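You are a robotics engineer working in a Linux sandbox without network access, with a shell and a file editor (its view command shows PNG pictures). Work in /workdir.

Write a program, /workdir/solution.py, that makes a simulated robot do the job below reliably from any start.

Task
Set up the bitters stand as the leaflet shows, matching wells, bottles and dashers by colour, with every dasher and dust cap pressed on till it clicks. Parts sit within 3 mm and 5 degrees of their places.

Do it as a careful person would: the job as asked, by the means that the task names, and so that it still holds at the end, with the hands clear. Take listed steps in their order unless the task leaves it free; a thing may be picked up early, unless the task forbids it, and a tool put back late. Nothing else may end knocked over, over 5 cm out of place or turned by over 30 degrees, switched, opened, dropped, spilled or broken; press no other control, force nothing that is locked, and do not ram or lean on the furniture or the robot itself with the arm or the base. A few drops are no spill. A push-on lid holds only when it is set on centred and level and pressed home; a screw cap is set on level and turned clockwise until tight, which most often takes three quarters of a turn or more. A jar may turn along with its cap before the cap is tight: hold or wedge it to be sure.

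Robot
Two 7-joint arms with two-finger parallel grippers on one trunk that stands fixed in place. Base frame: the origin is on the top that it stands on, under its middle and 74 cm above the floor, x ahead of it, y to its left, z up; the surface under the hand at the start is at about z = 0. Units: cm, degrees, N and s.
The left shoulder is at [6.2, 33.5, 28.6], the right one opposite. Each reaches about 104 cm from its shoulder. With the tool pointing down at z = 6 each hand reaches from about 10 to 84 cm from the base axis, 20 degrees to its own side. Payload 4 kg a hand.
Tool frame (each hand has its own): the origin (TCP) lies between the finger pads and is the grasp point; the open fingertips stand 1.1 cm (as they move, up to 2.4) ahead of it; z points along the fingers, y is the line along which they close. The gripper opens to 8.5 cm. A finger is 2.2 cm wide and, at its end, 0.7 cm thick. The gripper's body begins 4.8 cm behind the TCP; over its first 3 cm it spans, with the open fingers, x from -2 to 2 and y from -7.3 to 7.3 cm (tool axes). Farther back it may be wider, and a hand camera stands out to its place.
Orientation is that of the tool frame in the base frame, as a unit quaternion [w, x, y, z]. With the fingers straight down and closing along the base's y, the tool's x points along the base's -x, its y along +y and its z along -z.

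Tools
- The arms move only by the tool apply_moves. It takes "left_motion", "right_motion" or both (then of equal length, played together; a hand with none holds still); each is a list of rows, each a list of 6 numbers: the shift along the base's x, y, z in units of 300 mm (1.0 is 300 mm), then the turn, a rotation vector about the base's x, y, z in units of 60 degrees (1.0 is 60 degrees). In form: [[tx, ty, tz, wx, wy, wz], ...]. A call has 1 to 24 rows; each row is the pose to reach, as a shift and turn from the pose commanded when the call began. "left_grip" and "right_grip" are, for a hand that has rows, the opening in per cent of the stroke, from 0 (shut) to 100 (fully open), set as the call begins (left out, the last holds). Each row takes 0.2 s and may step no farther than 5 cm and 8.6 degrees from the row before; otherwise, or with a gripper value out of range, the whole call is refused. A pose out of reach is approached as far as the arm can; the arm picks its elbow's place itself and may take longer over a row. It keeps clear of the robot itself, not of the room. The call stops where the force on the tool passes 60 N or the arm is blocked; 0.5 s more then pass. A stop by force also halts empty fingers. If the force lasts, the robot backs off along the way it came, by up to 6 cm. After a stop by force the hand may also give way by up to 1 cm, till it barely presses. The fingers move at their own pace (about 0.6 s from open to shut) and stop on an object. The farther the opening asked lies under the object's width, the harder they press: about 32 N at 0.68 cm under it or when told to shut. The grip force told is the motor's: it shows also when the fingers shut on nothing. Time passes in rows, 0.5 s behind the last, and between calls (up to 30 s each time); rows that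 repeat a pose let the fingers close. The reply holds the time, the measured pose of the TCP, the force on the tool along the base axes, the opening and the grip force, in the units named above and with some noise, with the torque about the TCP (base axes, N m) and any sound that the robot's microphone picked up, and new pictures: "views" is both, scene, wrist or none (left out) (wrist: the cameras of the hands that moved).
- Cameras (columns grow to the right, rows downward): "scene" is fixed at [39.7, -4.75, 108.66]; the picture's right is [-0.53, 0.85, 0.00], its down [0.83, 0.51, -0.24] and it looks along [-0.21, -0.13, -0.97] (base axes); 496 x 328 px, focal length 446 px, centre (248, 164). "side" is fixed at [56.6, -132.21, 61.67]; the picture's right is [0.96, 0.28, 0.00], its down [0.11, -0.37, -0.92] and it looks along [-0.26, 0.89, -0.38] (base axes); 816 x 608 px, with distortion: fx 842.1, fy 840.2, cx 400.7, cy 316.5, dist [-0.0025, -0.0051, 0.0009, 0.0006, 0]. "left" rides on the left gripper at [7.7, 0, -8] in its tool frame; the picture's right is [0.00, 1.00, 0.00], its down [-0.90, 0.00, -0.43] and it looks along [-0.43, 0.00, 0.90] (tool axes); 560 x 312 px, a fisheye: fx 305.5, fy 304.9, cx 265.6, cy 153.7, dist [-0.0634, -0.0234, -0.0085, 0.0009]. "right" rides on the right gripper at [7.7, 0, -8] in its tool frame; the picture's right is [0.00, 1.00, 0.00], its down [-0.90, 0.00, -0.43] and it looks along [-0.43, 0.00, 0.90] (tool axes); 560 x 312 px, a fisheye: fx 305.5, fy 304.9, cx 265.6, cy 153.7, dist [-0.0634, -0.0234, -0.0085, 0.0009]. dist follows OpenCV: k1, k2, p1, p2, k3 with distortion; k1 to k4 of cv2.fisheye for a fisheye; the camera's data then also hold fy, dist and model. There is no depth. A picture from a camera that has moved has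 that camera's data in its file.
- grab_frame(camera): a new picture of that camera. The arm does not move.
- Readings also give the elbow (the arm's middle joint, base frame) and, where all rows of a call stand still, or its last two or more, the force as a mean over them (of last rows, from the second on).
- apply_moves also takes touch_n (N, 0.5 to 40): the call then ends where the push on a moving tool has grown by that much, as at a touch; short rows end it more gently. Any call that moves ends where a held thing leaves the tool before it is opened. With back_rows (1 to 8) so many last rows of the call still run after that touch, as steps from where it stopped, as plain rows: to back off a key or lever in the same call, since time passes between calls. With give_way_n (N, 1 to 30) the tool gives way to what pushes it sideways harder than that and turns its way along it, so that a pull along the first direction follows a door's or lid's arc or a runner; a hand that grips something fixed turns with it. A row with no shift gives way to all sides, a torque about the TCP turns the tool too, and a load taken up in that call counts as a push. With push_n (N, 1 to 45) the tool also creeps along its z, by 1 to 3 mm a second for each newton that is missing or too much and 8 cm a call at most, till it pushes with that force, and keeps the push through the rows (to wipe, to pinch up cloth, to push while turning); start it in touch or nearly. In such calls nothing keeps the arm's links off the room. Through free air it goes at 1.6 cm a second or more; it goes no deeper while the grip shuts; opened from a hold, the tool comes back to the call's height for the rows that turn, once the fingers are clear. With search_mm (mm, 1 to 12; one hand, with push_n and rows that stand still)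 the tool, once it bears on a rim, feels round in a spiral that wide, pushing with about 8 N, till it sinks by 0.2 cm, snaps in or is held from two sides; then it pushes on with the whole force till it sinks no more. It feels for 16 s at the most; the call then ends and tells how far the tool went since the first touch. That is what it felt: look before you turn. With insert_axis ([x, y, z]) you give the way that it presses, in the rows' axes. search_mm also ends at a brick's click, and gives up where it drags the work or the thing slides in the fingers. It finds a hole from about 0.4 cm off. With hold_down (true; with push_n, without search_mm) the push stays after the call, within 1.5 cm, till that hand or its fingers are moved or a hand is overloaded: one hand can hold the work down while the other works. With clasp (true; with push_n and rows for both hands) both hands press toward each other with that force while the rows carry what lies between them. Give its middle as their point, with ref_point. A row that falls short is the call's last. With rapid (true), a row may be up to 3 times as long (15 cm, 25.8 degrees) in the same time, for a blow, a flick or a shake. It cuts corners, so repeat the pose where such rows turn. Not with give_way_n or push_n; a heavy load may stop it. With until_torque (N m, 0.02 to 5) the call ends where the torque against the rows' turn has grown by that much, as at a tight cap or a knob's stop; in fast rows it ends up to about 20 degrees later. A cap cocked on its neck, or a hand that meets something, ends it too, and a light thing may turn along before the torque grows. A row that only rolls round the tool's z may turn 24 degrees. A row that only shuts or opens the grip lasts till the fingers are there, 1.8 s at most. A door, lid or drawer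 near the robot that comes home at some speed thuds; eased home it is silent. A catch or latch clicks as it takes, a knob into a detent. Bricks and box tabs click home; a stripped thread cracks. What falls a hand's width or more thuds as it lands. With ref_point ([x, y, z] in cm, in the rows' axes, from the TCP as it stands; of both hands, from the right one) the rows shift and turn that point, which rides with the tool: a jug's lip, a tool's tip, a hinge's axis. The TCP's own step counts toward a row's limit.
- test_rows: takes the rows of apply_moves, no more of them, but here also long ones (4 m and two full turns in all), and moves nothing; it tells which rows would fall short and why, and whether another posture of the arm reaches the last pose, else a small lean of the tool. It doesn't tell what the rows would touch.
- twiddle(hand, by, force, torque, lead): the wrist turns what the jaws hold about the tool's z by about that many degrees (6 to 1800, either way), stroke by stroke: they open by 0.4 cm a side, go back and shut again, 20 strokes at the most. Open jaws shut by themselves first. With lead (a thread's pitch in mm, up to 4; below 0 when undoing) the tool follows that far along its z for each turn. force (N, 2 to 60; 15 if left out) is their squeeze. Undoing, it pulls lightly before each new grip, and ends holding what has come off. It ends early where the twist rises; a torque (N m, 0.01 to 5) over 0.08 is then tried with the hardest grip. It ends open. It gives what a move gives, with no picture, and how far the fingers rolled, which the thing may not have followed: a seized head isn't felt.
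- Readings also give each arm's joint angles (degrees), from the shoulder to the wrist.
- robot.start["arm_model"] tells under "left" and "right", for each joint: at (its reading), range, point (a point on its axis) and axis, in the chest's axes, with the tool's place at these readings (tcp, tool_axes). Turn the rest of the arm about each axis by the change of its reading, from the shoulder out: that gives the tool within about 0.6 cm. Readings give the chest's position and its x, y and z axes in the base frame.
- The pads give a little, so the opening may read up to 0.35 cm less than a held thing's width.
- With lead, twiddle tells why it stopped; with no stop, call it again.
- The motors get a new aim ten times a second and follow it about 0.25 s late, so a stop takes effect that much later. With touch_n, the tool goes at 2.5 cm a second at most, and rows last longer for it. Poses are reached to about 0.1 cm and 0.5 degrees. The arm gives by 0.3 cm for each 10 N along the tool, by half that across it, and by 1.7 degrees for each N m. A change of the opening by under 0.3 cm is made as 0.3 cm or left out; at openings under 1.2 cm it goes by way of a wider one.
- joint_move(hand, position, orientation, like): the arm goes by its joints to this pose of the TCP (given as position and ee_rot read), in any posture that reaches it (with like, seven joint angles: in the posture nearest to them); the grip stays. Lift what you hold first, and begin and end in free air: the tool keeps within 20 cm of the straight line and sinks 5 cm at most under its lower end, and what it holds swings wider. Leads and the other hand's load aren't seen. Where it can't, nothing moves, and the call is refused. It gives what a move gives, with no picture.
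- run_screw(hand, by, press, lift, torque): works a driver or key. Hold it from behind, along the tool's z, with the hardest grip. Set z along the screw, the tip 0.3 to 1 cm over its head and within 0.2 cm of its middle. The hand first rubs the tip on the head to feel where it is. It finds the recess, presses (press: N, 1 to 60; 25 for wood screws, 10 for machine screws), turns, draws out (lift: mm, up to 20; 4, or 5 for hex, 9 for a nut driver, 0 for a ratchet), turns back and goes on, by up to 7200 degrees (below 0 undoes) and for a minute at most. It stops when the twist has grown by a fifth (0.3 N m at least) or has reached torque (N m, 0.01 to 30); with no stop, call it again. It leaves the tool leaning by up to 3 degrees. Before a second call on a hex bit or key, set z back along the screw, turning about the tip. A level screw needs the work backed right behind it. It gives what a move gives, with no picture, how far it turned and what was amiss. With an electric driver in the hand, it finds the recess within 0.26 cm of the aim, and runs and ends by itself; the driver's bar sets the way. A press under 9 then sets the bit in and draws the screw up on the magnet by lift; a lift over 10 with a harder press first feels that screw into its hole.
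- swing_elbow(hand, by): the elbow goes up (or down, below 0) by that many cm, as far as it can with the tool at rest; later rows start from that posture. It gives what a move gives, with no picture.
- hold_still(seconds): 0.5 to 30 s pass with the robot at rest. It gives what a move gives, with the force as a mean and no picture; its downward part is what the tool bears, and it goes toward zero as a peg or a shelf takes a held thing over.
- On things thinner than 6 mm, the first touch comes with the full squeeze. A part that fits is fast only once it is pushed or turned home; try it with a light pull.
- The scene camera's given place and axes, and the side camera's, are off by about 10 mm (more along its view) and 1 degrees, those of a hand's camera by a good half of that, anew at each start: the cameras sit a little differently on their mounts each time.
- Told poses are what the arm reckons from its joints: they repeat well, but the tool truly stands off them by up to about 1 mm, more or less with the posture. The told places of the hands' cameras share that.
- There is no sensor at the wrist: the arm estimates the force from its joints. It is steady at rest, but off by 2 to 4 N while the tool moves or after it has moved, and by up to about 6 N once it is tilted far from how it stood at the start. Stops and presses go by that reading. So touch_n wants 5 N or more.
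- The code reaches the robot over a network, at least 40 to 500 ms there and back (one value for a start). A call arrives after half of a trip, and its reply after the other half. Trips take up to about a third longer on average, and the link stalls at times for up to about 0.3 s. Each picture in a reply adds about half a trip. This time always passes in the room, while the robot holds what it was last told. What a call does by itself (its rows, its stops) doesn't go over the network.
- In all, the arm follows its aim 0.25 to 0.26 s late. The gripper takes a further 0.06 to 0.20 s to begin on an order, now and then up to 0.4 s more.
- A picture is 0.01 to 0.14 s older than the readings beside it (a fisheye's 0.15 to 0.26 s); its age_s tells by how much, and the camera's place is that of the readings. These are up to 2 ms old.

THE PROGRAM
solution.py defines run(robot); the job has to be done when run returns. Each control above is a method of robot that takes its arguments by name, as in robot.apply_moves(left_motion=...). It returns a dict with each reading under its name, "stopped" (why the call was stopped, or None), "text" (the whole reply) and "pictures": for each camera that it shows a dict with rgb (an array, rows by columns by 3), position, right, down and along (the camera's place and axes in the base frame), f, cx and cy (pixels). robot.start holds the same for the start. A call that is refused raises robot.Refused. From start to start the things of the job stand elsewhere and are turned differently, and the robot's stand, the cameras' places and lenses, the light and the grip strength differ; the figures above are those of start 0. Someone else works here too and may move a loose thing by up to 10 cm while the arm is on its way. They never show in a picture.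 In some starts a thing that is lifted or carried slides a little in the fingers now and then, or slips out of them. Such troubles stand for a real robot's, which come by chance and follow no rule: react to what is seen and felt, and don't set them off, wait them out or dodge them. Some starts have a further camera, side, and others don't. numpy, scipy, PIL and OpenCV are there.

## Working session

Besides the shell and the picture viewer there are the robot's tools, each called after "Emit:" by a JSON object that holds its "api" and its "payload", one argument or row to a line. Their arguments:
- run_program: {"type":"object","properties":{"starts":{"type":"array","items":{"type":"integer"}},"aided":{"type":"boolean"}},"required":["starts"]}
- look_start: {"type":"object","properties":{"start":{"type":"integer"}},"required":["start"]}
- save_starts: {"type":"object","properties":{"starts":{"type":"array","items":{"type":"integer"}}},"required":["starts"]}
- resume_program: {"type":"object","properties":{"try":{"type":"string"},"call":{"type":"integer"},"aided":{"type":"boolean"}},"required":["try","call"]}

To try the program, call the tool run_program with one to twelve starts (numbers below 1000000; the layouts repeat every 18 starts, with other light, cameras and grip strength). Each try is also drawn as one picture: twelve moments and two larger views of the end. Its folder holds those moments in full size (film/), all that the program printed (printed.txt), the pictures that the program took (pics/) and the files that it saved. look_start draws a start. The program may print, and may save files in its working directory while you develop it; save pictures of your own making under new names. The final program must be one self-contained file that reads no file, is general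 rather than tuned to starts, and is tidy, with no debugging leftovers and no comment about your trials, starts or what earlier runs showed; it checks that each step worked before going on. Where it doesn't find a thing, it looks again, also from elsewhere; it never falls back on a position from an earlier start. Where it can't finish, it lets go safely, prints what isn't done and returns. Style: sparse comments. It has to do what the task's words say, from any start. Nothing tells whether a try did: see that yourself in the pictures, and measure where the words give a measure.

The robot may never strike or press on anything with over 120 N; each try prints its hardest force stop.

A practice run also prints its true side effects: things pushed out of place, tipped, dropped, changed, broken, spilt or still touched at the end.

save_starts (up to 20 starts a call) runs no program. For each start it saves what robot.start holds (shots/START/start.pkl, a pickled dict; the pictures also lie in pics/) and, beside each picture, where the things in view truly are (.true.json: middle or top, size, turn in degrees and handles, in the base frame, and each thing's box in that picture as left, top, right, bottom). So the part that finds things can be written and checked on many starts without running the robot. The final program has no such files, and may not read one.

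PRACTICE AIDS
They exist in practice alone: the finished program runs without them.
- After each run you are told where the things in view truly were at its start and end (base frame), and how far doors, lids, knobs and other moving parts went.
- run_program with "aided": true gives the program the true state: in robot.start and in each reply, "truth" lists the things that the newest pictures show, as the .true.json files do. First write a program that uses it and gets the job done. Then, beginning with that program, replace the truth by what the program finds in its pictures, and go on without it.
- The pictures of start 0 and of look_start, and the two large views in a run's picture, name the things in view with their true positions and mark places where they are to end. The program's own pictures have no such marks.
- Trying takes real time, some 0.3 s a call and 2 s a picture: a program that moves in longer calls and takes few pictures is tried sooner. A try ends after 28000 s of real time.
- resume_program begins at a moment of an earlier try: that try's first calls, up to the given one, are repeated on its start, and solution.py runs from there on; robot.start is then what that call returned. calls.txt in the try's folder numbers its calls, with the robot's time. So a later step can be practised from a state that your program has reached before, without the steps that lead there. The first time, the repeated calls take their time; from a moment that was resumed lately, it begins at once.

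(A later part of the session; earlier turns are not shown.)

```bash
cd /workdir && cat src/10_base.py src/20_arm.py
```

```text
"""Sets up the bitters stand: bottles into their wells, then the dashers, then the dust caps.

Lengths are in cm, angles in degrees. A pose of the tool is (x, y, z, yaw, tilt).
"""
import contextlib
import itertools
from dataclasses import dataclass, field, replace
from functools import cache, cached_property, partial

import cv2
import numpy as np
from scipy import ndimage, optimize, spatial
from scipy.spatial.transform import Rotation

UP = np.array([0.0, 0.0, 1.0])
STROKE = 8.5
SHUT = 0.35  # an opening under this holds nothing
FINGERTIP = 2.4  # how far the shut fingertips stand ahead of the TCP
MOST_SETBACKS = 6  # in a row
MOST_SHIFTS = 8
MOST_TILT = 62
COLOURS = ("red", "green", "yellow", "purple")
WELLS = np.array([-11.1, -3.7, 3.7, 11.1])
STAND = np.array([29.6, 7.4, 4.2])
BLOCK = np.array([21.8, 4.8, 2.0])
HOLES = np.array([-8.7, -2.9, 2.9, 8.7])
LEAFLET = np.array([42.0, 19.3, 26.5])


DEBUG = {}  # dev
LOG = lambda *a: None  # dev
class Trouble(Exception):
    """A step did not work."""


class NoWay(Trouble):
    """An arm has no free way to a pose."""


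@dataclass(frozen=True)
class Kind:
    name: str
    skin: tuple  # (height, radius, height, radius, material) of its pieces; no material: its own colour
    balls: tuple  # (height, radius) of balls that enclose it
    radius: float  # of its widest piece
    middle: float  # height of the middle of that piece
    hold: float  # height at which the pads take it
    depth: float  # how far that place lies ahead of the TCP
    width: float  # what the opening reads there
    slide: float  # how far it can slide down between the pads before it falls
    seat: float  # height of its foot when it is home
    entry: float  # how far it sinks from the rim to the seat
    play: float  # how far off centre it still goes in
    match: float  # what its colours and outlines score at the least when it is home
    rests: tuple = (0.0,)  # heights at which its foot may stand at first

    @property
    def height(self):
        return self.skin[-1][2]


BOTTLE = Kind("bottle",
              skin=((0.8, 2.35, 7.9, 2.35, None), (8.5, 2.35, 10.7, 1.1, "glass"), (10.7, 1.1, 13.5, 1.1, "glass")),
              balls=((2, 2.6), (4, 2.6), (6, 2.6), (7.6, 2.6), (9.6, 1.9), (11.2, 1.4), (12.6, 1.5)),
              radius=2.35, middle=4.4, hold=12.3, depth=1.05, width=2.37, slide=2.45,
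              seat=1.2, entry=3.0, play=0.15, match=0.5)
DASHER = Kind("dasher",
              skin=((1.4, 0.75, 1.4, 1.35, None), (1.4, 1.35, 2.5, 1.35, None), (2.5, 1.35, 2.5, 0.95, None),
                    (2.5, 0.95, 3.5, 0.34, "steel"), (3.5, 0.34, 5.9, 0.34, "steel")),
              balls=((0.7, 0.95), (1.95, 1.45), (3.5, 0.6), (4.5, 0.55), (5.5, 0.55)),
              radius=1.35, middle=1.95, hold=1.95, depth=1.7, width=2.62, slide=1.25,
              seat=13.3, entry=1.4, play=0.1, match=0.85, rests=(0.0, 0.6))
CAP = Kind("dust cap",
           skin=((0.0, 0.0, 0.0, 0.64, None), (0.0, 0.64, 2.1, 0.64, None), (2.1, 0.64, 2.1, 0.0, None)),
           balls=((0.55, 0.8), (1.55, 0.8)),
           radius=0.64, middle=1.05, hold=1.2, depth=1.7, width=1.28, slide=1.55,
           seat=17.8, entry=1.4, play=0.07, match=0.95)
KINDS = (BOTTLE, DASHER, CAP)


@dataclass(eq=False)
class Part:
    kind: Kind
    colour: str
    foot: np.ndarray
    axis: np.ndarray = field(default_factory=UP.copy)

    def __str__(self):
        return f"{self.colour} {self.kind.name}"

    @property
    def upright(self):
        return self.axis[2] > 0.9

    @property
    def in_block(self):
        return self.kind is DASHER and self.upright and 0.3 < self.foot[2] < 1.0

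    @property
    def lying(self):
        return abs(self.axis[2]) < 0.9

    @property
    def endwise(self):
        """For a part given in the tool frame: whether the pads are on its two ends."""
        return abs(self.axis[1]) > 0.7

    @property
    def width(self):
        return self.kind.height if self.endwise else self.kind.width

    @property
    def centre(self):
        return self.at(self.kind.middle)

    def at(self, height):
        return self.foot + np.multiply.outer(height, self.axis)

    def balls(self):
        heights, radii = np.transpose(self.kind.balls)
        return np.c_[self.at(heights), radii]


def length(v):
    return np.linalg.norm(v, axis=-1)


def unit(v):
    return v / np.maximum(length(v), 1e-9)[..., None]


def dot(a, b):
    return np.sum(a * b, -1)


def heading(deg):
    a = np.radians(deg)
    return np.stack([np.cos(a), np.sin(a), 0 * a], -1)


def bearing(v):
    return np.degrees(np.arctan2(v[..., 1], v[..., 0]))


def angle_about(axis, a, b):
    return np.degrees(np.arctan2(dot(np.cross(a, b), axis), dot(a, b)))


def grid(*ranges):
    return np.stack(np.meshgrid(*ranges, indexing="ij"), -1).reshape(-1, len(ranges)).astype(float)


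def gap_to(balls, points):
    """How far points lie from the nearest ball, seen from above."""
    distances, nearest = spatial.KDTree(balls[:, :2]).query(points[..., :2], 4)
    return (distances - balls[nearest, 3]).min(-1)


def gap_between(a, b):
    return (length(a[:, None, :3] - b[:, :3]) - a[:, 3:] - b[:, 3]).min()


def placed(place, points):
    """Points given in the frame of a place (x, y, yaw), in the base frame; many places give many sets."""
    place, points = np.asarray(place, float)[..., None, :], np.asarray(points, float)
    along = heading(place[..., 2])
    return (place * [1, 1, 0] + points[:, :1] * along + points[:, 1:2] * np.cross(UP, along)
            + points[:, 2:] * UP)


def attitude(poses):
    """Tool axes as columns. The camera looks along the yaw; a positive tilt raises its side."""
    h, tilt = heading(poses[..., 3]), np.radians(poses[..., 4:])
    c, s = np.cos(tilt), np.sin(tilt)
    return np.stack([s * UP - c * h, np.cross(UP, h), -s * h - c * UP], -1)


def shifted(pose, by):
    return pose + np.r_[by, 0, 0]


def drawn_back(pose, by):
    return shifted(pose, -by * attitude(pose)[:, 2])


def rotvec(matrix):
    return Rotation.from_matrix(matrix).as_rotvec(degrees=True)


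def rotation(vec):
    return Rotation.from_rotvec(vec, degrees=True).as_matrix()


def between(poses, step, turn=7.8):
    """Poses along a chain of straight legs, without the first, eased in and out."""
    poses = np.array(poses, float)
    legs = np.diff(poses, axis=0)
    rows = np.r_[0, np.cumsum(np.maximum(length(legs[:, :3]) / step, length(legs[:, 3:]) / turn) + 1e-6)]
    count = int(np.ceil(rows[-1])) + (2 if rows[-1] > 2 else 0)
    ramp = np.minimum(np.arange(1, count + 1), np.arange(count, 0, -1))
    marks = np.cumsum(np.minimum(ramp, 3))
    return np.stack([np.interp(marks / marks[-1] * rows[-1], rows, p) for p in poses.T], -1)
class Arm:
    """One arm, kept in its elbow-up posture."""

    def __init__(self, robot, name):
        self.robot, self.name = robot, name
        self.reply = start = robot.start
        model = start["arm_model"][name]
        points = np.array(model["point"]) @ np.array(start["chest axes"]) + start["chest position"]
        self.shoulder = points[1]
        self.upper = length(points[3] - points[1])
        self.fore = length(points[5] - points[3])
        self.hand = length(np.subtract(model["tcp"], model["point"][5]))
        self.sense = -np.sign(np.dot(model["axis"][6], model["tool_axes"][2]))
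        self.mount = np.zeros(6)  # how the camera sits off its told place
        self.gain = np.ones(3)  # what takes out the camera's colour cast
        self.load = None  # the part in the fingers, in the tool frame
        self.stride = 40  # how far the wrist may turn in one call, for that swings the elbow aside
        self.clicks = 0
        self.sync()

    def read(self, what):
        return np.array(self.reply[f"{self.name}_{what}"])

    @property
    def tcp(self):
        return self.read("position")

    @property
    def axes(self):
        return Rotation.from_quat(np.roll(self.read("ee_rot"), -1)).as_matrix()

    @property
    def opening(self):
        return float(self.read("opening"))

    def carried(self):
        return replace(self.load, foot=self.tcp + self.axes @ self.load.foot, axis=self.axes @ self.load.axis)

    def sync(self):
        """Take the measured pose for the commanded one."""
        self.aim, self.aim_axes = self.tcp, self.axes
        yaw = bearing(self.axes[:, 1]) - 90
        self.pose = np.r_[self.tcp, yaw, np.degrees(np.arctan2(self.axes[2, 0], -self.axes[2, 2]))]
        wound = self.azimuth(self.pose) + 180 + self.sense * self.read("joint angles")[6]
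        self.pose[3] += 360 * np.round((wound - yaw) / 360)

    def wrist(self, poses):
        return poses[..., :3] - self.hand * attitude(poses)[..., 2]

    def azimuth(self, poses):
        return bearing(self.wrist(poses) - self.shoulder)

    def unwound(self, poses):
        """The same poses with the yaw that the last joint can turn to."""
        poses = np.array(poses, float)
        azimuth = self.azimuth(poses)
        poses[..., 3] = azimuth + (poses[..., 3] - azimuth) % 360
        return poses

    def elbow(self, poses):
        span = self.wrist(poses) - self.shoulder
        d = length(span)[..., None]
        along = (self.upper ** 2 - self.fore ** 2 + d ** 2) / (2 * d)
        out = np.sqrt(np.maximum(self.upper ** 2 - along ** 2, 0))
        return self.shoulder + along * span / d + out * unit(UP - span * span[..., 2:] / d ** 2)

    def joints(self, poses):
        wrist, elbow, axes = self.wrist(poses), self.elbow(poses), attitude(poses)
        span, upper, fore = wrist - self.shoulder, elbow - self.shoulder, unit(wrist - elbow)
        across, hinge = unit(np.cross(UP, span)), unit(np.cross(fore, axes[..., 2]))
        return np.array([self.sense * bearing(span), angle_about(across, UP, upper), 0 * span[..., 0],
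                         angle_about(across, upper, fore), -self.sense * angle_about(fore, across, hinge),
                         angle_about(hinge, fore, axes[..., 2]),
                         -self.sense * angle_about(axes[..., 2], -hinge, axes[..., 1])])

    def slack(self, poses):
        """How far inside its range the arm is at each pose, in degrees or the like."""
        turn, lean, _, fold, swivel, bend, twist = self.joints(poses)
        reach = length(self.wrist(poses) - self.shoulder)
        return np.min([150 - abs(turn), 3 * (lean - 5), 2 * (141 - fold), 4 * (self.upper + self.fore - 2 - reach),
                       75 - abs(swivel), bend - 18, 113 - bend, 160 - abs(twist)], 0)

    def lifted(self, pose, height=0.0):
        """The pose raised to a height, and drawn in or out as far as the reach needs it."""
        pose = np.r_[pose[:2], max(height, pose[2]), pose[3:]]
        outward = heading(self.azimuth(pose))
        tries = np.array([shifted(pose, d * outward) for d in sorted(range(-24, 13, 2), key=abs)])
        return tries[np.argmax(self.slack(tries) > 0)]

    def untangle(self):
        """Come back from a posture with the upper arm turned round."""
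        if self.read("joint angles")[1] > 0:
            return
        LOG("untangle", self.name, self.read("joint angles"), self.joints(self.pose))  # dev
        try:
            self.reply = self.robot.joint_move(hand=self.name, position=self.tcp.tolist(),
                                               orientation=self.read("ee_rot").tolist(),
                                               like=self.joints(self.pose).tolist())
        except self.robot.Refused as refusal:
            print(f"The {self.name} arm keeps its posture: {refusal}")
        LOG("   ->", self.read("joint angles"))  # dev
        self.sync()

    def lift_elbow(self):
        if length(self.read("elbow") - self.elbow(self.pose)) > 4.5:
            with contextlib.suppress(self.robot.Refused):
                self.reply = self.robot.swing_elbow(hand=self.name, by=20)

    def rows(self, poses):
        turns = rotvec(attitude(poses) @ self.aim_axes.T)
        for last, turn in zip(turns, turns[1:]):
            if length(turn - last) > 180:
                turn -= 360 * unit(turn)
        return {f"{self.name}_motion": np.c_[(poses[:, :3] - self.aim) / 30, turns / 60].tolist()}

    def can_follow(self, path):
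        marks = np.linspace(0, len(path) - 1, min(len(path), 24)).round().astype(int)
        try:
            return "fall short" not in self.robot.test_rows(**self.rows(path[marks]))["text"]
        except self.robot.Refused:
            return True

    def send(self, poses, grip=None, pressing=False, **options):
        """Run one call; tells whether it came to its end without a touch."""
        if grip is not None:
            options[f"{self.name}_grip"] = float(np.clip(grip / STROKE * 100, 0, 100))
        try:
            self.reply = self.robot.apply_moves(**self.rows(poses), **options)
        except self.robot.Refused as refusal:
            raise Trouble(f"a move of the {self.name} arm was refused: {refusal}") from refusal
        stopped = self.reply["stopped"]
        self.clicks += any(line.startswith("heard") and "snap" in line for line in self.reply["text"].splitlines())
        if self.load and self.opening < SHUT:
            raise Trouble(f"the {self.load} slipped out of the fingers")
        if stopped and "as much as was asked" in stopped:
            self.pose = poses[np.argmin(abs(poses[:, 2] - self.tcp[2]))].copy()
            self.pose[2] = self.tcp[2]
            self.aim, self.aim_axes = self.pose[:3] - 0.025 * self.push() * UP, attitude(self.pose)
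            return False
        self.pose = poses[-1].copy()
        self.aim, self.aim_axes = self.pose[:3].copy(), attitude(self.pose)
        miss, twist = self.tcp - self.aim, rotvec(self.axes @ self.aim_axes.T)
        if stopped or not pressing and (length(miss) > 0.8 or length(twist) > 2.5):
            raise Trouble(f"the {self.name} arm did not get there: {stopped or 'it fell short'}")
        if not pressing:
            self.aim += 0.3 * miss
            self.aim_axes = rotation(0.3 * twist) @ self.aim_axes
        return True

    def push(self):
        return float(self.read("contact_force")[2])

    def follow(self, path, grip=None, **options):
        path = np.vstack([path, path[-1]])
        turn = abs(np.diff(np.c_[path[:, 3] - self.azimuth(path), path[:, 4]], axis=0)).sum()
        for rows in np.array_split(path, int(np.ceil(max(len(path) / 24, turn / self.stride)))):
            if not self.send(rows, grip, **options):
                return False
            if turn > 10:
                self.lift_elbow()
            grip = None
        return True

    def move(self, pose, step=3.0, **options):
        return self.follow(between([self.pose, pose], step), **options)

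    def grip(self, opening, **options):
        self.send(np.array([self.pose] * 3), grip=opening, **options)

    def lower(self, pose, force, step):
        """Go to a pose with care; tells whether the tool met something on the way."""
        count = int(length(pose[:3] - self.pose[:3]) / step) + 1
        return not self.follow(np.linspace(self.pose, pose, count + 1)[1:], touch_n=force, pressing=True)
```

```bash
cd /workdir && cat src/30_picture.py src/35_fixtures.py
```

```text
WOOD = np.array([140.0, 115.0, 88.0])


def ramp(x, zero, one):
    return np.clip((x - zero) / (one - zero), 0, 1)


def wood_gain(images):
    """Channel gains that bring a camera's view of the table top to its usual colour."""
    pixels = np.vstack([image[::3, ::3].reshape(-1, 3) for image in images]) + 1.0
    r, g, b = pixels.T
    return WOOD / np.median(pixels[(r > 70) & (r > 1.08 * g) & (r < 1.55 * g) & (g > 1.15 * b) & (g < 1.75 * b)], 0)


class Picture:
    """A picture of a hand's camera."""

    def __init__(self, arm, data):
        self.arm, self.data = arm, data
        self.told = np.array([data["right"], data["down"], data["along"]], float)
        self.tcp, self.axes, self.opening = arm.tcp, arm.axes, arm.opening
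        self.load = arm.carried().balls() if arm.load else np.zeros((0, 4))
        self.depth = None

    @cached_property
    def rgb(self):
        return cv2.GaussianBlur((self.data["rgb"] * self.arm.gain).astype(np.float32), (0, 0), 0.65)

    @cached_property
    def maps(self):
        """How much each pixel looks like each material, from 0 to 1."""
        hue, saturation, value = cv2.split(cv2.cvtColor(self.rgb, cv2.COLOR_RGB2HSV))
        chroma = saturation * value

        def hues(a, b, c, d):
            turned = (hue - a) % 360 + a
            return ramp(turned, a, b) * ramp(turned, d, c)

        vivid = ramp(saturation, 0.12, 0.24) * ramp(chroma, 6, 14)
        brown = hues(18, 25, 37, 43) * ramp(saturation, 0.1, 0.18)
        return {
            "red": hues(-25, -14, 11, 17) * vivid * ramp(chroma, 20, 38),
            "green": hues(62, 82, 165, 190) * vivid,
            "yellow": hues(36, 42, 62, 72) * vivid * ramp(chroma, 25, 45),
            "purple": hues(235, 252, 320, 345) * vivid,
            "glass": hues(4, 13, 30, 42) * ramp(saturation, 0.25, 0.4) * ramp(value, 110, 80),
            "steel": ramp(chroma, 40, 22),
            "black": ramp(chroma, 26, 14) * ramp(value, 135, 100),
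            "hole": ramp(value, 105, 65),
            "paper": ramp(saturation, 0.2, 0.12) * ramp(value, 70, 105),
            "brown": brown,
            "wood": brown * ramp(value, 45, 70),
        }

    @property
    def position(self):
        return self.data["position"] + self.arm.mount[:3] @ self.told

    def project(self, points, mount=None):
        mount, data = self.arm.mount if mount is None else mount, self.data
        local = ((points - data["position"]) @ self.told.T - mount[:3]) @ rotation(mount[3:])
        aside = np.hypot(local[..., 0], local[..., 1]) + 1e-9
        angle = np.minimum(np.arctan2(aside, local[..., 2]), 1.25)
        scale = angle * np.polyval([*data["dist"][::-1], 1], angle ** 2) / aside
        return local[..., :2] * scale[..., None] * [data["f"], data["fy"]] + [data["cx"], data["cy"]]

    def cover(self, balls):
        """Note how far away the hand and the given balls block the view."""
        height, width = self.data["rgb"].shape[:2]
        self.depth = np.zeros((height, width), np.float32)
        cv2.circle(self.depth, (int(self.data["cx"]), int(self.data["cy"])), int(0.9 * self.data["f"]), 1000.0, -1)
        distances, pixels = length(balls[:, :3] - self.position), self.project(balls[:, :3])
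        for i in np.argsort(-distances):
            if distances[i] > 2 * balls[i, 3] and abs(pixels[i] - [width / 2, height / 2]).max() < 1.08 * self.data["f"]:
                size = self.data["f"] * balls[i, 3] / distances[i]
                cv2.circle(self.depth, pixels[i].round().astype(int), int(size + 1), float(distances[i]), -1)
        for (low, high), side in itertools.product(hand_boxes(self.opening)[:3], (-1, 1)):
            corners = grid(*np.c_[low - 0.15, high + 0.15]) * [1, side, 1]
            outline = cv2.convexHull(self.project(self.tcp + corners @ self.axes.T).astype(np.int32))
            cv2.fillConvexPoly(self.depth, outline, 0.0)
        self.depth[[0, -1]] = self.depth[:, [0, -1]] = 0
        return self

    def locate(self, points):
        """The pixel (row, column) of each point, and whether the point is in view."""
        pixels = np.clip(self.project(points).round().astype(int), 0, np.subtract(self.depth.shape[::-1], 1))
        index = pixels[..., 1], pixels[..., 0]
        return index, length(points - self.position) < self.depth[index]

    def edges(self, points, outside, material, reach):
        """Where an outline truly runs near the expected one: which points show, their pixels and normals."""
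        pixels = self.project(points)
        normals = unit(np.gradient(pixels, axis=0)[:, ::-1] * [1, -1])
        normals *= np.sign(dot(normals, self.project(outside) - pixels))[:, None]
        steps = np.arange(-reach - 2, reach + 2.1, 0.5)
        lines = (pixels[:, None] + steps[:, None] * normals[:, None]).astype(np.float32)
        colours = cv2.remap(self.rgb, lines, None, cv2.INTER_LINEAR)
        inside = cv2.remap(self.maps[material], lines, None, cv2.INTER_LINEAR)
        contrast = length(colours[:, 4:] - colours[:, :-4])
        peak = (contrast[:, 1:-1] >= contrast[:, :-2]) & (contrast[:, 1:-1] > contrast[:, 2:])
        merit = peak * np.sqrt(contrast[:, 1:-1]) * (0.1 + inside[:, :-6]) * np.exp(-(steps[3:-3] / reach) ** 2)
        best, row = merit.argmax(1) + 1, np.arange(len(points))
        before, top, after = (contrast[row, best + i] for i in (-1, 0, 1))
        shift = steps[best + 2] + 0.25 * (before - after) / np.minimum(before - 2 * top + after, -1e-6)
        good = (merit.max(1) > 0) & (top > 10) & self.locate(points)[1]
        return good, (pixels + shift[:, None] * normals)[good], normals[good]
class Plane:
    """Square cells over the table."""

    def __init__(self, cell, x=(-10, 90), y=(-70, 70)):
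        self.cell, self.origin = cell, np.array([x[0], y[0], 0.0])
        xs, ys = np.arange(*x, cell), np.arange(*y, cell)
        self.points = grid(xs, ys, [0]).reshape(len(xs), len(ys), 3)

    def views(self, pictures, height):
        """For each picture, the pixel of each cell at a height, and how well it is seen."""
        points = self.points + height * UP
        for picture in pictures:
            index, seen = picture.locate(points)
            steep = (picture.position[2] - height) / length(points - picture.position)
            yield picture, index, (seen * ramp(steep, 0.35, 0.7)).astype(np.float32)

    def average(self, pictures, material, height, doubt=0.5):
        """How much each cell looks like a material at a height, and how often it was seen."""
        total, seen = 0, 0
        for picture, index, weight in self.views(pictures, height):
            total, seen = total + picture.maps[material][index] * weight, seen + weight
        return total / (seen + doubt), seen

    def ring(self, inner, outer):
        """A filter that averages over a ring."""
        steps = np.arange(-int(outer / self.cell), int(outer / self.cell) + 1) * self.cell
        radius = np.hypot(steps, steps[:, None])
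        kernel = ((radius >= inner) & (radius <= outer)).astype(np.float32)
        return kernel / kernel.sum()

    def best_row(self, scores, offsets):
        """The place (x, y, yaw) of a row of features whose scores add up best, and their mean."""
        best = (-np.inf, None)
        for yaw in np.arange(0, 360, 2.0):
            steps = np.round(np.outer(offsets, heading(yaw)[:2]) / self.cell).astype(int)
            total = sum(np.roll(score, -step, (0, 1)) for score, step in zip(scores, steps))
            if total.max() > best[0]:
                best = total.max(), np.r_[self.points.reshape(-1, 3)[total.argmax(), :2], yaw]
        return best[1], best[0] / len(offsets)


def ring_scores(plane, picture, index, weight):
    band, hole = plane.ring(2.65, 3.4), plane.ring(0, 2.0)
    seen = cv2.filter2D(weight, -1, band)
    scores = []
    for colour in COLOURS:
        flat = picture.maps[colour][index] * weight
        scores.append((cv2.filter2D(flat, -1, band) - 1.5 * cv2.filter2D(flat, -1, hole)) / np.maximum(seen, 0.6))
    return np.array(scores), seen


def find_stand(pictures):
    plane, total, seen = Plane(0.4), 0, 0.5
    for view in plane.views(pictures, STAND[2]):
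        scores, weight = ring_scores(plane, *view)
        total, seen = total + ndimage.maximum_filter(scores, (1, 5, 5)) * weight, seen + weight
    place, score = plane.best_row(total / seen, WELLS)
    LOG("stand", place, score)  # dev
    return place if score > 0.2 else None


def ring_middles(pictures, stand):
    """Sights of the rings' middles: picture, point in the stand's frame, pixel, directions that count."""
    sights = []
    for picture, colour in itertools.product(pictures, COLOURS):
        middle = np.array([[WELLS[COLOURS.index(colour)], 0, STAND[2]]])
        x, y, _ = placed(stand, middle)[0]
        plane = Plane(0.15, (x - 6, x + 6), (y - 6, y + 6))
        scores, seen = ring_scores(plane, *next(plane.views([picture], STAND[2])))
        score = scores[COLOURS.index(colour)] * (seen > 0.6) * (length(plane.points - [x, y, 0]) < 2.4)
        if score.max() > 0.5:
            pixel = picture.project(plane.points.reshape(-1, 3)[score.argmax()] + STAND[2] * UP)
            sights.append((picture, middle, pixel, np.eye(2)))
    return sights


def fit_stand(pictures, stand, arm=None):
    """The stand's exact place, and the share of its rings' edges that agree; None if too few are in view.

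    With an arm, the mount of its camera is fitted too.
    """
    def solve(sights, scale):
        def misses(x):
            parts = [dot(p.project(placed(x[:3], points), x[3:] if arm else None) - pixels, normals)
                     for p, points, pixels, normals in sights]
            return np.concatenate(parts + [(x[:3] - stand) * [6, 6, 2], x[3:] * 0.5])

        fit = optimize.least_squares(misses, np.r_[stand, arm.mount if arm else []], loss="cauchy", f_scale=scale)
        if arm:
            arm.mount = fit.x[3:]
        return fit.x[:3], (abs(fit.fun) < 1).sum() - len(fit.x)

    if arm:
        stand, _ = solve(ring_middles(pictures, stand), 2.0)
    for reach in (5, 3, 2, 2):
        sights, expected = [], 0
        for picture, colour, radii in itertools.product(pictures, COLOURS, ((2.62, 2.57), (3.42, 3.47))):
            middle = [WELLS[COLOURS.index(colour)], 0, STAND[2]]
            points, outside = (middle + r * heading(np.arange(0, 360, 10)) for r in radii)
            good, pixels, normals = picture.edges(placed(stand, points), placed(stand, outside), colour, reach)
            expected += picture.locate(placed(stand, points))[1].sum()
            if good.any():
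                sights.append((picture, points[good], pixels, normals))
        if expected < 30:
            return stand, None
        stand, agreeing = solve(sights, 0.5)
    LOG("fit_stand", stand, arm.mount.round(2).tolist() if arm else "", expected, round(agreeing / expected, 2))  # dev
    return stand, agreeing / expected


def find_leaflet(pictures, stand):
    """The leaflet's place, from the edges of its page; it stands beside the stand."""
    def frame(margin):
        across, up = LEAFLET[0] / 2 + margin, margin / 30
        return np.vstack([leaflet_face(np.linspace(-19, 19, 12), [-up, 1 + up]),
                          leaflet_face([-across, across], np.linspace(0.05, 0.95, 8))])

    def best(places, margin):
        points = placed(places, np.vstack([frame(-margin), frame(margin)]))
        facing = 0.45 * UP - 0.89 * heading(places[:, 2] + 90)
        total, count = 0, 30
        for picture in pictures:
            index, seen = picture.locate(points)
            front = dot(unit(picture.position - points.mean(1)), facing) > 0.15
            inner, outer = np.split(picture.maps["paper"][index], 2, 1)
            seen = np.logical_and(*np.split(seen, 2, 1)) * front[:, None]
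            total, count = total + ((inner - outer) * seen).sum(1), count + seen.sum(1)
        return places[np.argmax(total / count)], np.max(total / count)

    offsets = grid(np.arange(-30, 31, 3), np.arange(10, 41, 2.5), np.arange(-30, 31, 6))
    sides = [np.c_[placed(stand + [0, 0, turn], offsets * [1, 1, 0])[:, :2], offsets[:, 2] + stand[2] + turn]
             for turn in (0, 180)]
    place, score = best(np.vstack(sides), 2.0)
    for margin in (1.2, 0.6):
        steps = np.arange(-3, 4) * margin / 2
        place, _ = best(place + grid(steps, steps, 2 * steps), margin)
    LOG("leaflet", place, score)  # dev
    return place if score > 0.25 else None


def find_wall(pictures, leaflet):
    """The wall's normal and distance; it is taken to rise from the table's edge behind the leaflet."""
    plane = Plane(1.0, (-20, 100), (-80, 80))
    wood, _ = plane.average(pictures, "wood", 0, 0.1)
    top = np.vstack([plane.points[ndimage.binary_opening(wood > 0.6, iterations=2)],
                     placed(leaflet, [[0, LEAFLET[1] / 2, 0]])])
    normals = heading(leaflet[2] + 90 + np.arange(-20, 21))
    distances = (top @ normals.T).max(0)
    nearest = np.argmin(distances - normals[:, :2] @ leaflet[:2])
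    return normals[nearest], distances[nearest] + 2


def survey_table(pictures, balls):
    """Bare spots of the table top, and balls round unknown things on it."""
    plane = Plane(1.0)
    wood, seen = plane.average(pictures, "wood", 0, 0.1)
    bare = (wood > 0.6) & (seen > 0.8)
    other = (wood < 0.3) & (seen > 0.8) & (gap_to(balls, plane.points) > 1.5)
    other &= ndimage.distance_transform_edt(~bare) < 2.5
    other &= ndimage.binary_erosion(ndimage.binary_fill_holes(wood > 0.3))
    room = ndimage.distance_transform_edt(np.pad(bare | (gap_to(balls, plane.points) < 1.5), 1))[1:-1, 1:-1]
    clutter = [np.c_[plane.points[other] + z * UP, np.full(other.sum(), 1.2)] for z in (1, 3)]
    return plane.points[bare & (room > 7)], np.vstack(clutter)


def find_block(pictures, dashers):
    """The drying block's place, from its row of holes, empty or not."""
    plane = Plane(0.3)
    dark, _ = plane.average(pictures, "hole", BLOCK[2])
    score = cv2.filter2D(dark, -1, plane.ring(0, 0.6)) - 2 * cv2.filter2D(dark, -1, plane.ring(1.1, 1.8))
    for dasher in dashers:
        score[length(plane.points[..., :2] - dasher.foot[:2]) < 0.4] = 0.5
    score = ndimage.gaussian_filter(ndimage.maximum_filter(score, 2), 1)
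    place, score = plane.best_row([score] * len(HOLES), HOLES)
    LOG("block", place, score)  # dev
    return place if score > 0.25 else None
```

```bash
cd /workdir && cat src/37_parts.py src/40_room.py
```

```text
def probes(kind):
    """Spots of a kind's skin that face a viewer, and spots just beside it.

    Each is (along the axis, toward the viewer, sideways, the normal's first two shares, area, piece, beside).
    """
    rows = []
    for piece, (z0, r0, z1, r1, _) in enumerate(kind.skin):
        slant = np.hypot(z1 - z0, r1 - r0)
        up, out = (r0 - r1) / slant, (z1 - z0) / slant
        shares = np.arange(0.5, np.ceil(slant / 1.2)) / np.ceil(slant / 1.2)
        for z, r in zip(z0 + shares * (z1 - z0), r0 + shares * (r1 - r0)):
            area = r * slant / len(shares)
            for angle in np.radians(range(0, 360, 45) if up else (-55, -20, 20, 55)):
                rows.append((z, r * np.cos(angle), r * np.sin(angle), up, out * np.cos(angle), area, piece, 0))
            if not up:
                rows += [(z, 0, side * (r + 0.55), 0.3, 1, area, piece, 1) for side in (-1, 1)]
    return np.array(rows)


def likeness(pictures, part, feet, axes, pool=np.mean):
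    """How well the pictures show a part's materials at each of several poses; near 1 is a full match."""
    spots = probes(part.kind)
    materials = np.array([piece[4] or part.colour for piece in part.kind.skin])[spots[:, 6].astype(int)]
    total, count = np.zeros((2, len(feet), len(spots)))
    for picture in pictures:
        view = picture.position - feet - part.kind.middle * axes
        rise = dot(unit(view), axes)[:, None]
        front = unit(unit(view) - rise * axes)
        points = feet[:, None] + spots[:, :3] @ np.stack([axes, front, np.cross(axes, front)], 1)
        (rows, columns), seen = picture.locate(points)
        facing = np.maximum(spots[:, 3] * np.where(spots[:, 7], abs(rise), rise) + spots[:, 4] * np.sqrt(1 - rise ** 2), 0)
        weight = seen * facing * spots[:, 5] * np.minimum(30 / length(view), 1.5)[:, None] ** 2
        for material in set(materials):
            own = materials == material
            total[:, own] += picture.maps[material][rows[:, own], columns[:, own]] * weight[:, own]
        count += weight

    def mean(chosen):
        return total[:, chosen].sum(1) / (count[:, chosen].sum(1) + 0.05 * spots[chosen, 5].sum())

    def score(material):
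        return mean((materials == material) & (spots[:, 7] == 0)) - 0.8 * mean((materials == material) & (spots[:, 7] == 1))

    return pool([score(m) for m in (part.colour, part.colour, *set(materials))], 0)


def settle(pictures, part, reach, swing=0.0):
    """The part shifted (and, if it lies, turned) to where it matches best, and how well it does."""
    kind = part.kind
    while True:
        steps = np.linspace(-reach, reach, 7)
        turns = [0] if not part.lying or not swing else np.linspace(-swing, swing, 25 if swing > 90 else 5)
        tries = grid(steps, steps, turns)
        axes = heading(bearing(part.axis) + tries[:, 2]) if part.lying else np.tile(part.axis, (len(tries), 1))
        feet = part.centre + tries * [1, 1, 0] - kind.middle * axes
        scores = likeness(pictures, part, feet, axes) - 0.003 * length(tries[:, :2]) / reach
        best = scores.argmax()
        part = replace(part, foot=feet[best], axis=axes[best])
        if reach < 0.35 or scores[best] < 0.1:
            return part, scores[best]
        reach, swing = reach / 2.5, min(swing / 2.5, 16)


def find_parts(pictures, kind, colour, balls, count=1):
    """The best matches for a part that stands or lies on the table, clear of the given balls."""
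    plane = Plane(0.4)
    look, _ = plane.average(pictures, colour, kind.middle)
    spread = kind.radius / plane.cell
    look = ndimage.gaussian_filter(look, 0.7 * spread) - ndimage.gaussian_filter(look, 2.5 * spread)
    if kind is CAP:
        wood, seen = plane.average(pictures, "wood", 0, 0.1)
        ring, seen = plane.ring(1.6, 2.4), np.minimum(seen, 1)
        look *= ramp(cv2.filter2D(wood * seen, -1, ring) / (cv2.filter2D(seen, -1, ring) + 0.05), 0.55, 0.75)
    peaks = (look == ndimage.maximum_filter(look, int(2 * spread) + 2)) & (look > 0.02)
    spots = plane.points[peaks][np.argsort(-look[peaks])]
    found = []
    for spot in spots[gap_to(balls[balls[:, 2] - balls[:, 3] < 4], spots) > 0][:2 * count + 3]:
        near = sorted((p for p in pictures if p.locate(spot + kind.middle * UP)[1]),
                      key=lambda p: length(p.position - spot))[:8]
        if not near:
            continue
        reach = 0.5 + 0.6 * kind.radius
        matches = [settle(near, Part(kind, colour, spot + z * UP), reach) for z in kind.rests]
        lying = Part(kind, colour, spot + [-kind.middle, 0, kind.radius], heading(0.0))
        matches.append(settle(near, lying, reach * (1 + (kind is BOTTLE)), 180))
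        o = []  # dev
        for part, score in matches:
            weakest = likeness(near, part, part.foot[None], part.axis[None], np.min)[0]
            if score > 0 and score * weakest > 0.085 and gap_between(part.balls(), balls) > -0.9:
                part, agreement = fit_part(near[:5], part, [0.3, 0.3, 0.03], UP, 0 if part.upright else 5)
                found.append((part, (score + 2 * agreement) / 3 - (0 if part.upright else 0.05)))
                o.append(f"{part.foot[2]:.1f}: {score:.2f} {agreement:.2f} {weakest:.2f}")  # dev
        if o: LOG("  ", kind.name, colour, spot[:2], o)  # dev
    chosen = []
    for part, score in sorted(found, key=lambda match: -match[1]):
        if score > {BOTTLE: 0.4, DASHER: 0.53, CAP: 0.66}[kind] and all(length(part.centre - p.centre) > 1.2 for p in chosen):
            chosen.append(part)
    return chosen[:count]


def outlines(part, eye):
    """Curves along which a part's outline runs as seen from a point: points, points just off it, material."""
    rise = dot(eye - part.foot, part.axis)
    front = eye - part.at(rise)
    away, front = length(front), unit(front)
    side, circle = np.cross(part.axis, front), np.linspace(0, 6, 20)

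    def around(z, r, angle):
        return part.at(z) + np.multiply.outer(r * np.cos(angle), front) + np.multiply.outer(r * np.sin(angle), side)

    for z0, r0, z1, r1, material in part.kind.skin:
        if r0 != r1:
            continue
        if away < 1.5 * r0:
            z = z1 if rise > z1 else z0
            if not material:
                yield around(z, r0, circle), around(z, r0 + 0.05, circle), part.colour
            continue
        limb = np.arccos(r0 / away)
        heights = np.linspace(z0 + 0.1, z1 - 0.1, 6)
        for angle in (-limb, limb):
            yield around(heights, r0, angle), around(heights, r0 + 0.05, angle), material or part.colour
        if material:
            continue
        near, far = np.linspace(0.2 - limb, limb - 0.2, 14), np.linspace(limb + 0.2, 2 * np.pi - limb - 0.2, 14)
        for z, end in ((z0, -1), (z1, 1)):
            if part.kind is not BOTTLE and end * (rise - z) > 0:
                yield around(z, r0, far), around(z, r0 + 0.05, far), part.colour
            else:
                yield around(z, r0, near), around(z + 0.05 * end, r0, near), part.colour
    if part.kind is BOTTLE and rise > 16:
        for r, off in ((1.1, 1.15), (0.85, 0.8)):
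            yield around(13.5, r, circle), around(13.5, off, circle), "hole"


def fit_part(pictures, part, doubt, pivot=UP, turn=0.0):
    """A part's exact pose from its outlines, and the share of them that agree with it.

    doubt tells how far off it may be along x, y and z, and turn by how many degrees about the pivot axis.
    """
    hold = part.at(part.kind.hold)

    def motion(x):
        matrix = rotation(x[3] * turn * pivot)
        return matrix, hold + x[:3] * doubt - matrix @ hold

    def misses(x):
        matrix, shift = motion(x)
        return np.concatenate([dot(p.project(points @ matrix.T + shift) - pixels, normals) + 0.5 * x[4]
                               for p, points, pixels, normals in sights])

    def soft(x):
        miss = misses(x)
        return np.r_[np.sign(miss) * 0.7 * np.sqrt(np.log1p((miss / 0.7) ** 2)), x]

    x = np.zeros(5)
    for reach in (5, 3, 2):
        (matrix, shift), sights, expected = motion(x), [], 1
        for picture in pictures:
            curves = []
            for points, outside, material in outlines(part, (picture.position - shift) @ matrix):
                good, pixels, normals = picture.edges(points @ matrix.T + shift, outside @ matrix.T + shift,
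                                                      material, reach)
                curves.append((points[good], pixels, normals))
                expected += picture.locate(points @ matrix.T + shift)[1].sum()
            if curves:
                sights.append((picture, *map(np.vstack, zip(*curves))))
        if expected < 10:
            return part, 0.0
        x = optimize.least_squares(soft, x).x
    matrix, shift = motion(x)
    DEBUG["fit"] = sights, x  # dev
    return replace(part, foot=matrix @ part.foot + shift, axis=matrix @ part.axis), (abs(misses(x)) < 0.8).sum() / expected
def fingertip(opening):
    return np.interp(opening, [3, 6, STROKE], [FINGERTIP, 1.95, 1.1])


def hand_boxes(opening):
    """Boxes (low and high corner, tool frame) round the half of the hand that lies at y > 0."""
    half, tip = opening / 2, fingertip(opening)
    return np.array([
        [[-1.1, half, tip - 1.5], [1.1, half + 0.9, tip]],
        [[-1.1, half, tip - 3.7], [1.1, half + 1.5, tip - 1.5]],
        [[-2.0, half, tip - 6.0], [2.0, half + 3.2, tip - 3.7]],
        [[-2.0, 0.0, -10.0], [2.0, 6.4 + 0.1 * opening, -3.8]],
        [[-5.6, 0.0, -13.0], [10.0, 2.5, -7.5]],
        [[-3.6, 0.0, -20.0], [3.6, 3.8, -7.5]],
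        [[-4.5, 0.0, -17.5], [8.6, 4.7, -14.0]],
        [[-4.5, 0.0, -35.0], [4.5, 4.5, -20.0]]])


def chain(a, b, radius):
    points = np.linspace(a, b, int(length(np.subtract(b, a)) / radius) + 2)
    return np.c_[points, np.full(len(points), radius)]


def slab(place, size, radius=0.9):
    """Balls along the top and the sides of a box."""
    inner = size - [1.3, 1.3, 0.65]
    spread = [np.linspace(-s / 2, s / 2, int(s / 1.2) + 2) for s in inner[:2]]
    points = grid(*spread, np.arange(inner[2], 0.5, -1.4))
    points = points[(points[:, 2] == inner[2]) | (abs(points[:, :2]) == inner[:2] / 2).any(1)]
    return np.c_[placed(place, points), np.full(len(points), radius)]


def leaflet_face(across, up):
    """Points of the leaflet's page in its own frame; up runs from 0 at its foot to 1."""
    across, up = grid(across, up).T
    return np.c_[across, up * 13.5 - LEAFLET[1] / 2, up * LEAFLET[2]]


def body(arm, pose):
    """Balls round the parts of an arm that stand out from its column."""
    wrist, elbow = arm.wrist(pose), arm.elbow(pose)
    ends = pose[:3] + np.array([[0, 5.3, -5], [0, -5.3, -5], [6, 0, -12]]) @ attitude(pose).T
    return np.vstack([chain(arm.shoulder, elbow, 7.5), chain(elbow, wrist, 7.0), chain(wrist, pose[:3], 7.0),
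                      np.c_[ends, [6, 6, 7.5]]])


MAST = np.vstack([chain([0, 0, 2], [0, 0, 4.5], 5.2), chain([3.5, 0, 12], [-30, 0, 86], 2.6),
                  slab([-1.8, 0, 0], np.array([18.6, 5.6, 3.0])) + [0, 0, 8.2, 0]])


class Room:
    """What is known of the table, and how near the arms come to it."""

    def __init__(self, arms):
        self.arms = arms
        self.stand = self.block = self.leaflet = None
        self.wall = None  # its normal, pointing into it, and its distance
        self.clutter = np.zeros((0, 4))
        self.bare = np.zeros((0, 3))
        self.parts = []  # all but the one in the fingers
        self.home = {}  # the fitted ones, by kind and the colour of their well
        self.pressed = set()  # the seats in which a part was pressed home
        self.berths = {}

    def well(self, colour):
        return placed(self.stand, [[WELLS[COLOURS.index(colour)], 0, 0]])[0]

    def seat(self, kind, colour):
        return self.well(colour) + kind.seat * UP

    def stack(self, colour):
        return [part for (_, well), part in self.home.items() if well == colour]

    def wanting(self, kind):
        return [colour for colour in COLOURS if (kind, colour) not in self.home]

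    def unpressed(self):
        return [seat for seat in self.home if seat[0] is not BOTTLE and seat not in self.pressed]

    def loose(self, kind=None):
        return [p for p in self.parts if p not in self.home.values() and kind in (None, p.kind)]

    def fixtures(self, clutter=True, block=True, stand=True):
        balls = [MAST, self.clutter] if clutter else [MAST]
        if self.stand is not None and stand:
            balls.append(slab(self.stand, STAND))
        if self.block is not None and block:
            balls.append(slab(self.block, BLOCK))
        if self.leaflet is not None:
            page = placed(self.leaflet, leaflet_face(np.linspace(-20.5, 20.5, 22), np.linspace(0.02, 0.98, 16)))
            balls.append(np.c_[page, np.full(len(page), 1.3)])
        balls += [chain(arm.shoulder * [1, 1, 0], arm.shoulder, 5.5) for arm in self.arms]
        return np.vstack(balls)

    def veil(self, pictures, skip=(), stand=True):
        """Tell pictures what blocks their view; gives those things' balls."""
        balls = np.vstack([self.fixtures(clutter=False, stand=stand)] + [p.balls() for p in self.parts if p not in skip])
        for picture in pictures:
            picture.cover(np.vstack([balls, picture.load]))
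        return balls

    def obstacles(self, arm=None, skip=(), parked=True):
        """Balls round all but the skipped parts; for an arm, round the other one too, in its berth or as it is."""
        balls = [self.fixtures(block=not any(p.in_block for p in skip))]
        balls += [p.balls() for p in self.parts if p not in skip]
        balls += [body(other, self.berths[other] if parked else other.pose)
                  for other in self.arms if arm and other is not arm]
        return np.vstack(balls)

    def gaps(self, arm, poses, balls, opening, load=None):
        """For each pose, the least distance (up to 4) of the hand, its load and the arm from things."""
        axes, boxes = attitude(poses), hand_boxes(opening)
        tall = balls[(balls[:, 2] > 15) & (length(balls[:, :2] - arm.shoulder[:2]) > 0.1)]
        balls = balls[spatial.KDTree(poses[:, :3]).query(balls[:, :3])[0] < np.where(balls[:, 2] > 8, 46, 30)]
        local = (balls[:, :3] - poses[:, None, :3]) @ axes
        local[..., 1] = abs(local[..., 1])
        span = balls[:, 3] + 4
        near = ((local > boxes[:, 0].min(0) - span[:, None]) & (local < boxes[:, 1].max(0) + span[:, None])).all(-1)
        p, b = np.nonzero(near)
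        out = np.maximum(np.maximum(boxes[:, 0] - local[p, b, None], local[p, b, None] - boxes[:, 1]), 0)
        gaps = np.full(len(poses), 4.0)
        np.minimum.at(gaps, p, length(out).min(-1) - balls[b, 3])

        for ball in () if load is None else load.balls():
            to = poses[:, None, :3] + (axes @ ball[:3])[:, None] - balls[:, :3]
            to[..., 2] -= np.clip(to[..., 2], 0, load.kind.slide)
            gaps = np.minimum(gaps, (length(to) - balls[:, 3]).min(1, initial=9) - ball[3])

        corners = np.vstack([grid(b[:, 0], [-b[1, 1], b[1, 1]], b[:, 2]) for b in boxes[1:]])
        corners = poses[:, None, :3] + corners @ axes.transpose(0, 2, 1)
        gaps = np.minimum(gaps, corners[..., 2].min(1))

        elbow, wrist = arm.elbow(poses), arm.wrist(poses)
        for a, b in ((arm.shoulder + 0 * elbow, elbow), (elbow, wrist)):
            link, to = (b - a)[:, None], tall[:, :3] - a[:, None]
            part = np.clip(dot(to, link) / dot(link, link), 0, 1)[..., None]
            gaps = np.minimum(gaps, (length(to - part * link) - tall[:, 3]).min(1) - 6.5)
        if self.wall is not None:
            normal, distance = self.wall
            roomier = max(distance, arm.shoulder @ normal + 9)  # the arm's own column is clear of the wall
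            gaps = np.min([gaps, distance - (corners @ normal).max(1), distance - wrist @ normal - 5,
                           roomier - elbow @ normal - 11], 0)
        return gaps

    def settle_arms(self):
        """Give each arm a berth, high up and as far to its own side as the wall allows, and its stride."""
        for arm in self.arms:
            azimuth = np.arange(90, -60, -10) * np.sign(arm.shoulder[1])
            poses = np.c_[np.zeros((len(azimuth), 3)), azimuth + 180, np.full(len(azimuth), 80)]
            poses[:, :3] = arm.shoulder + 36 * heading(azimuth) + 54 * UP + arm.hand * attitude(poses)[..., 2]
            wide = poses[:, :3] @ self.wall[0] < self.wall[1] - 15
            gaps = self.gaps(arm, poses, self.obstacles(), STROKE)
            self.berths[arm] = poses[np.argmax(np.minimum(gaps, 0.5) + wide)]
            arm.stride = 150 if self.wall[1] - arm.shoulder @ self.wall[0] > 50 else 40
```

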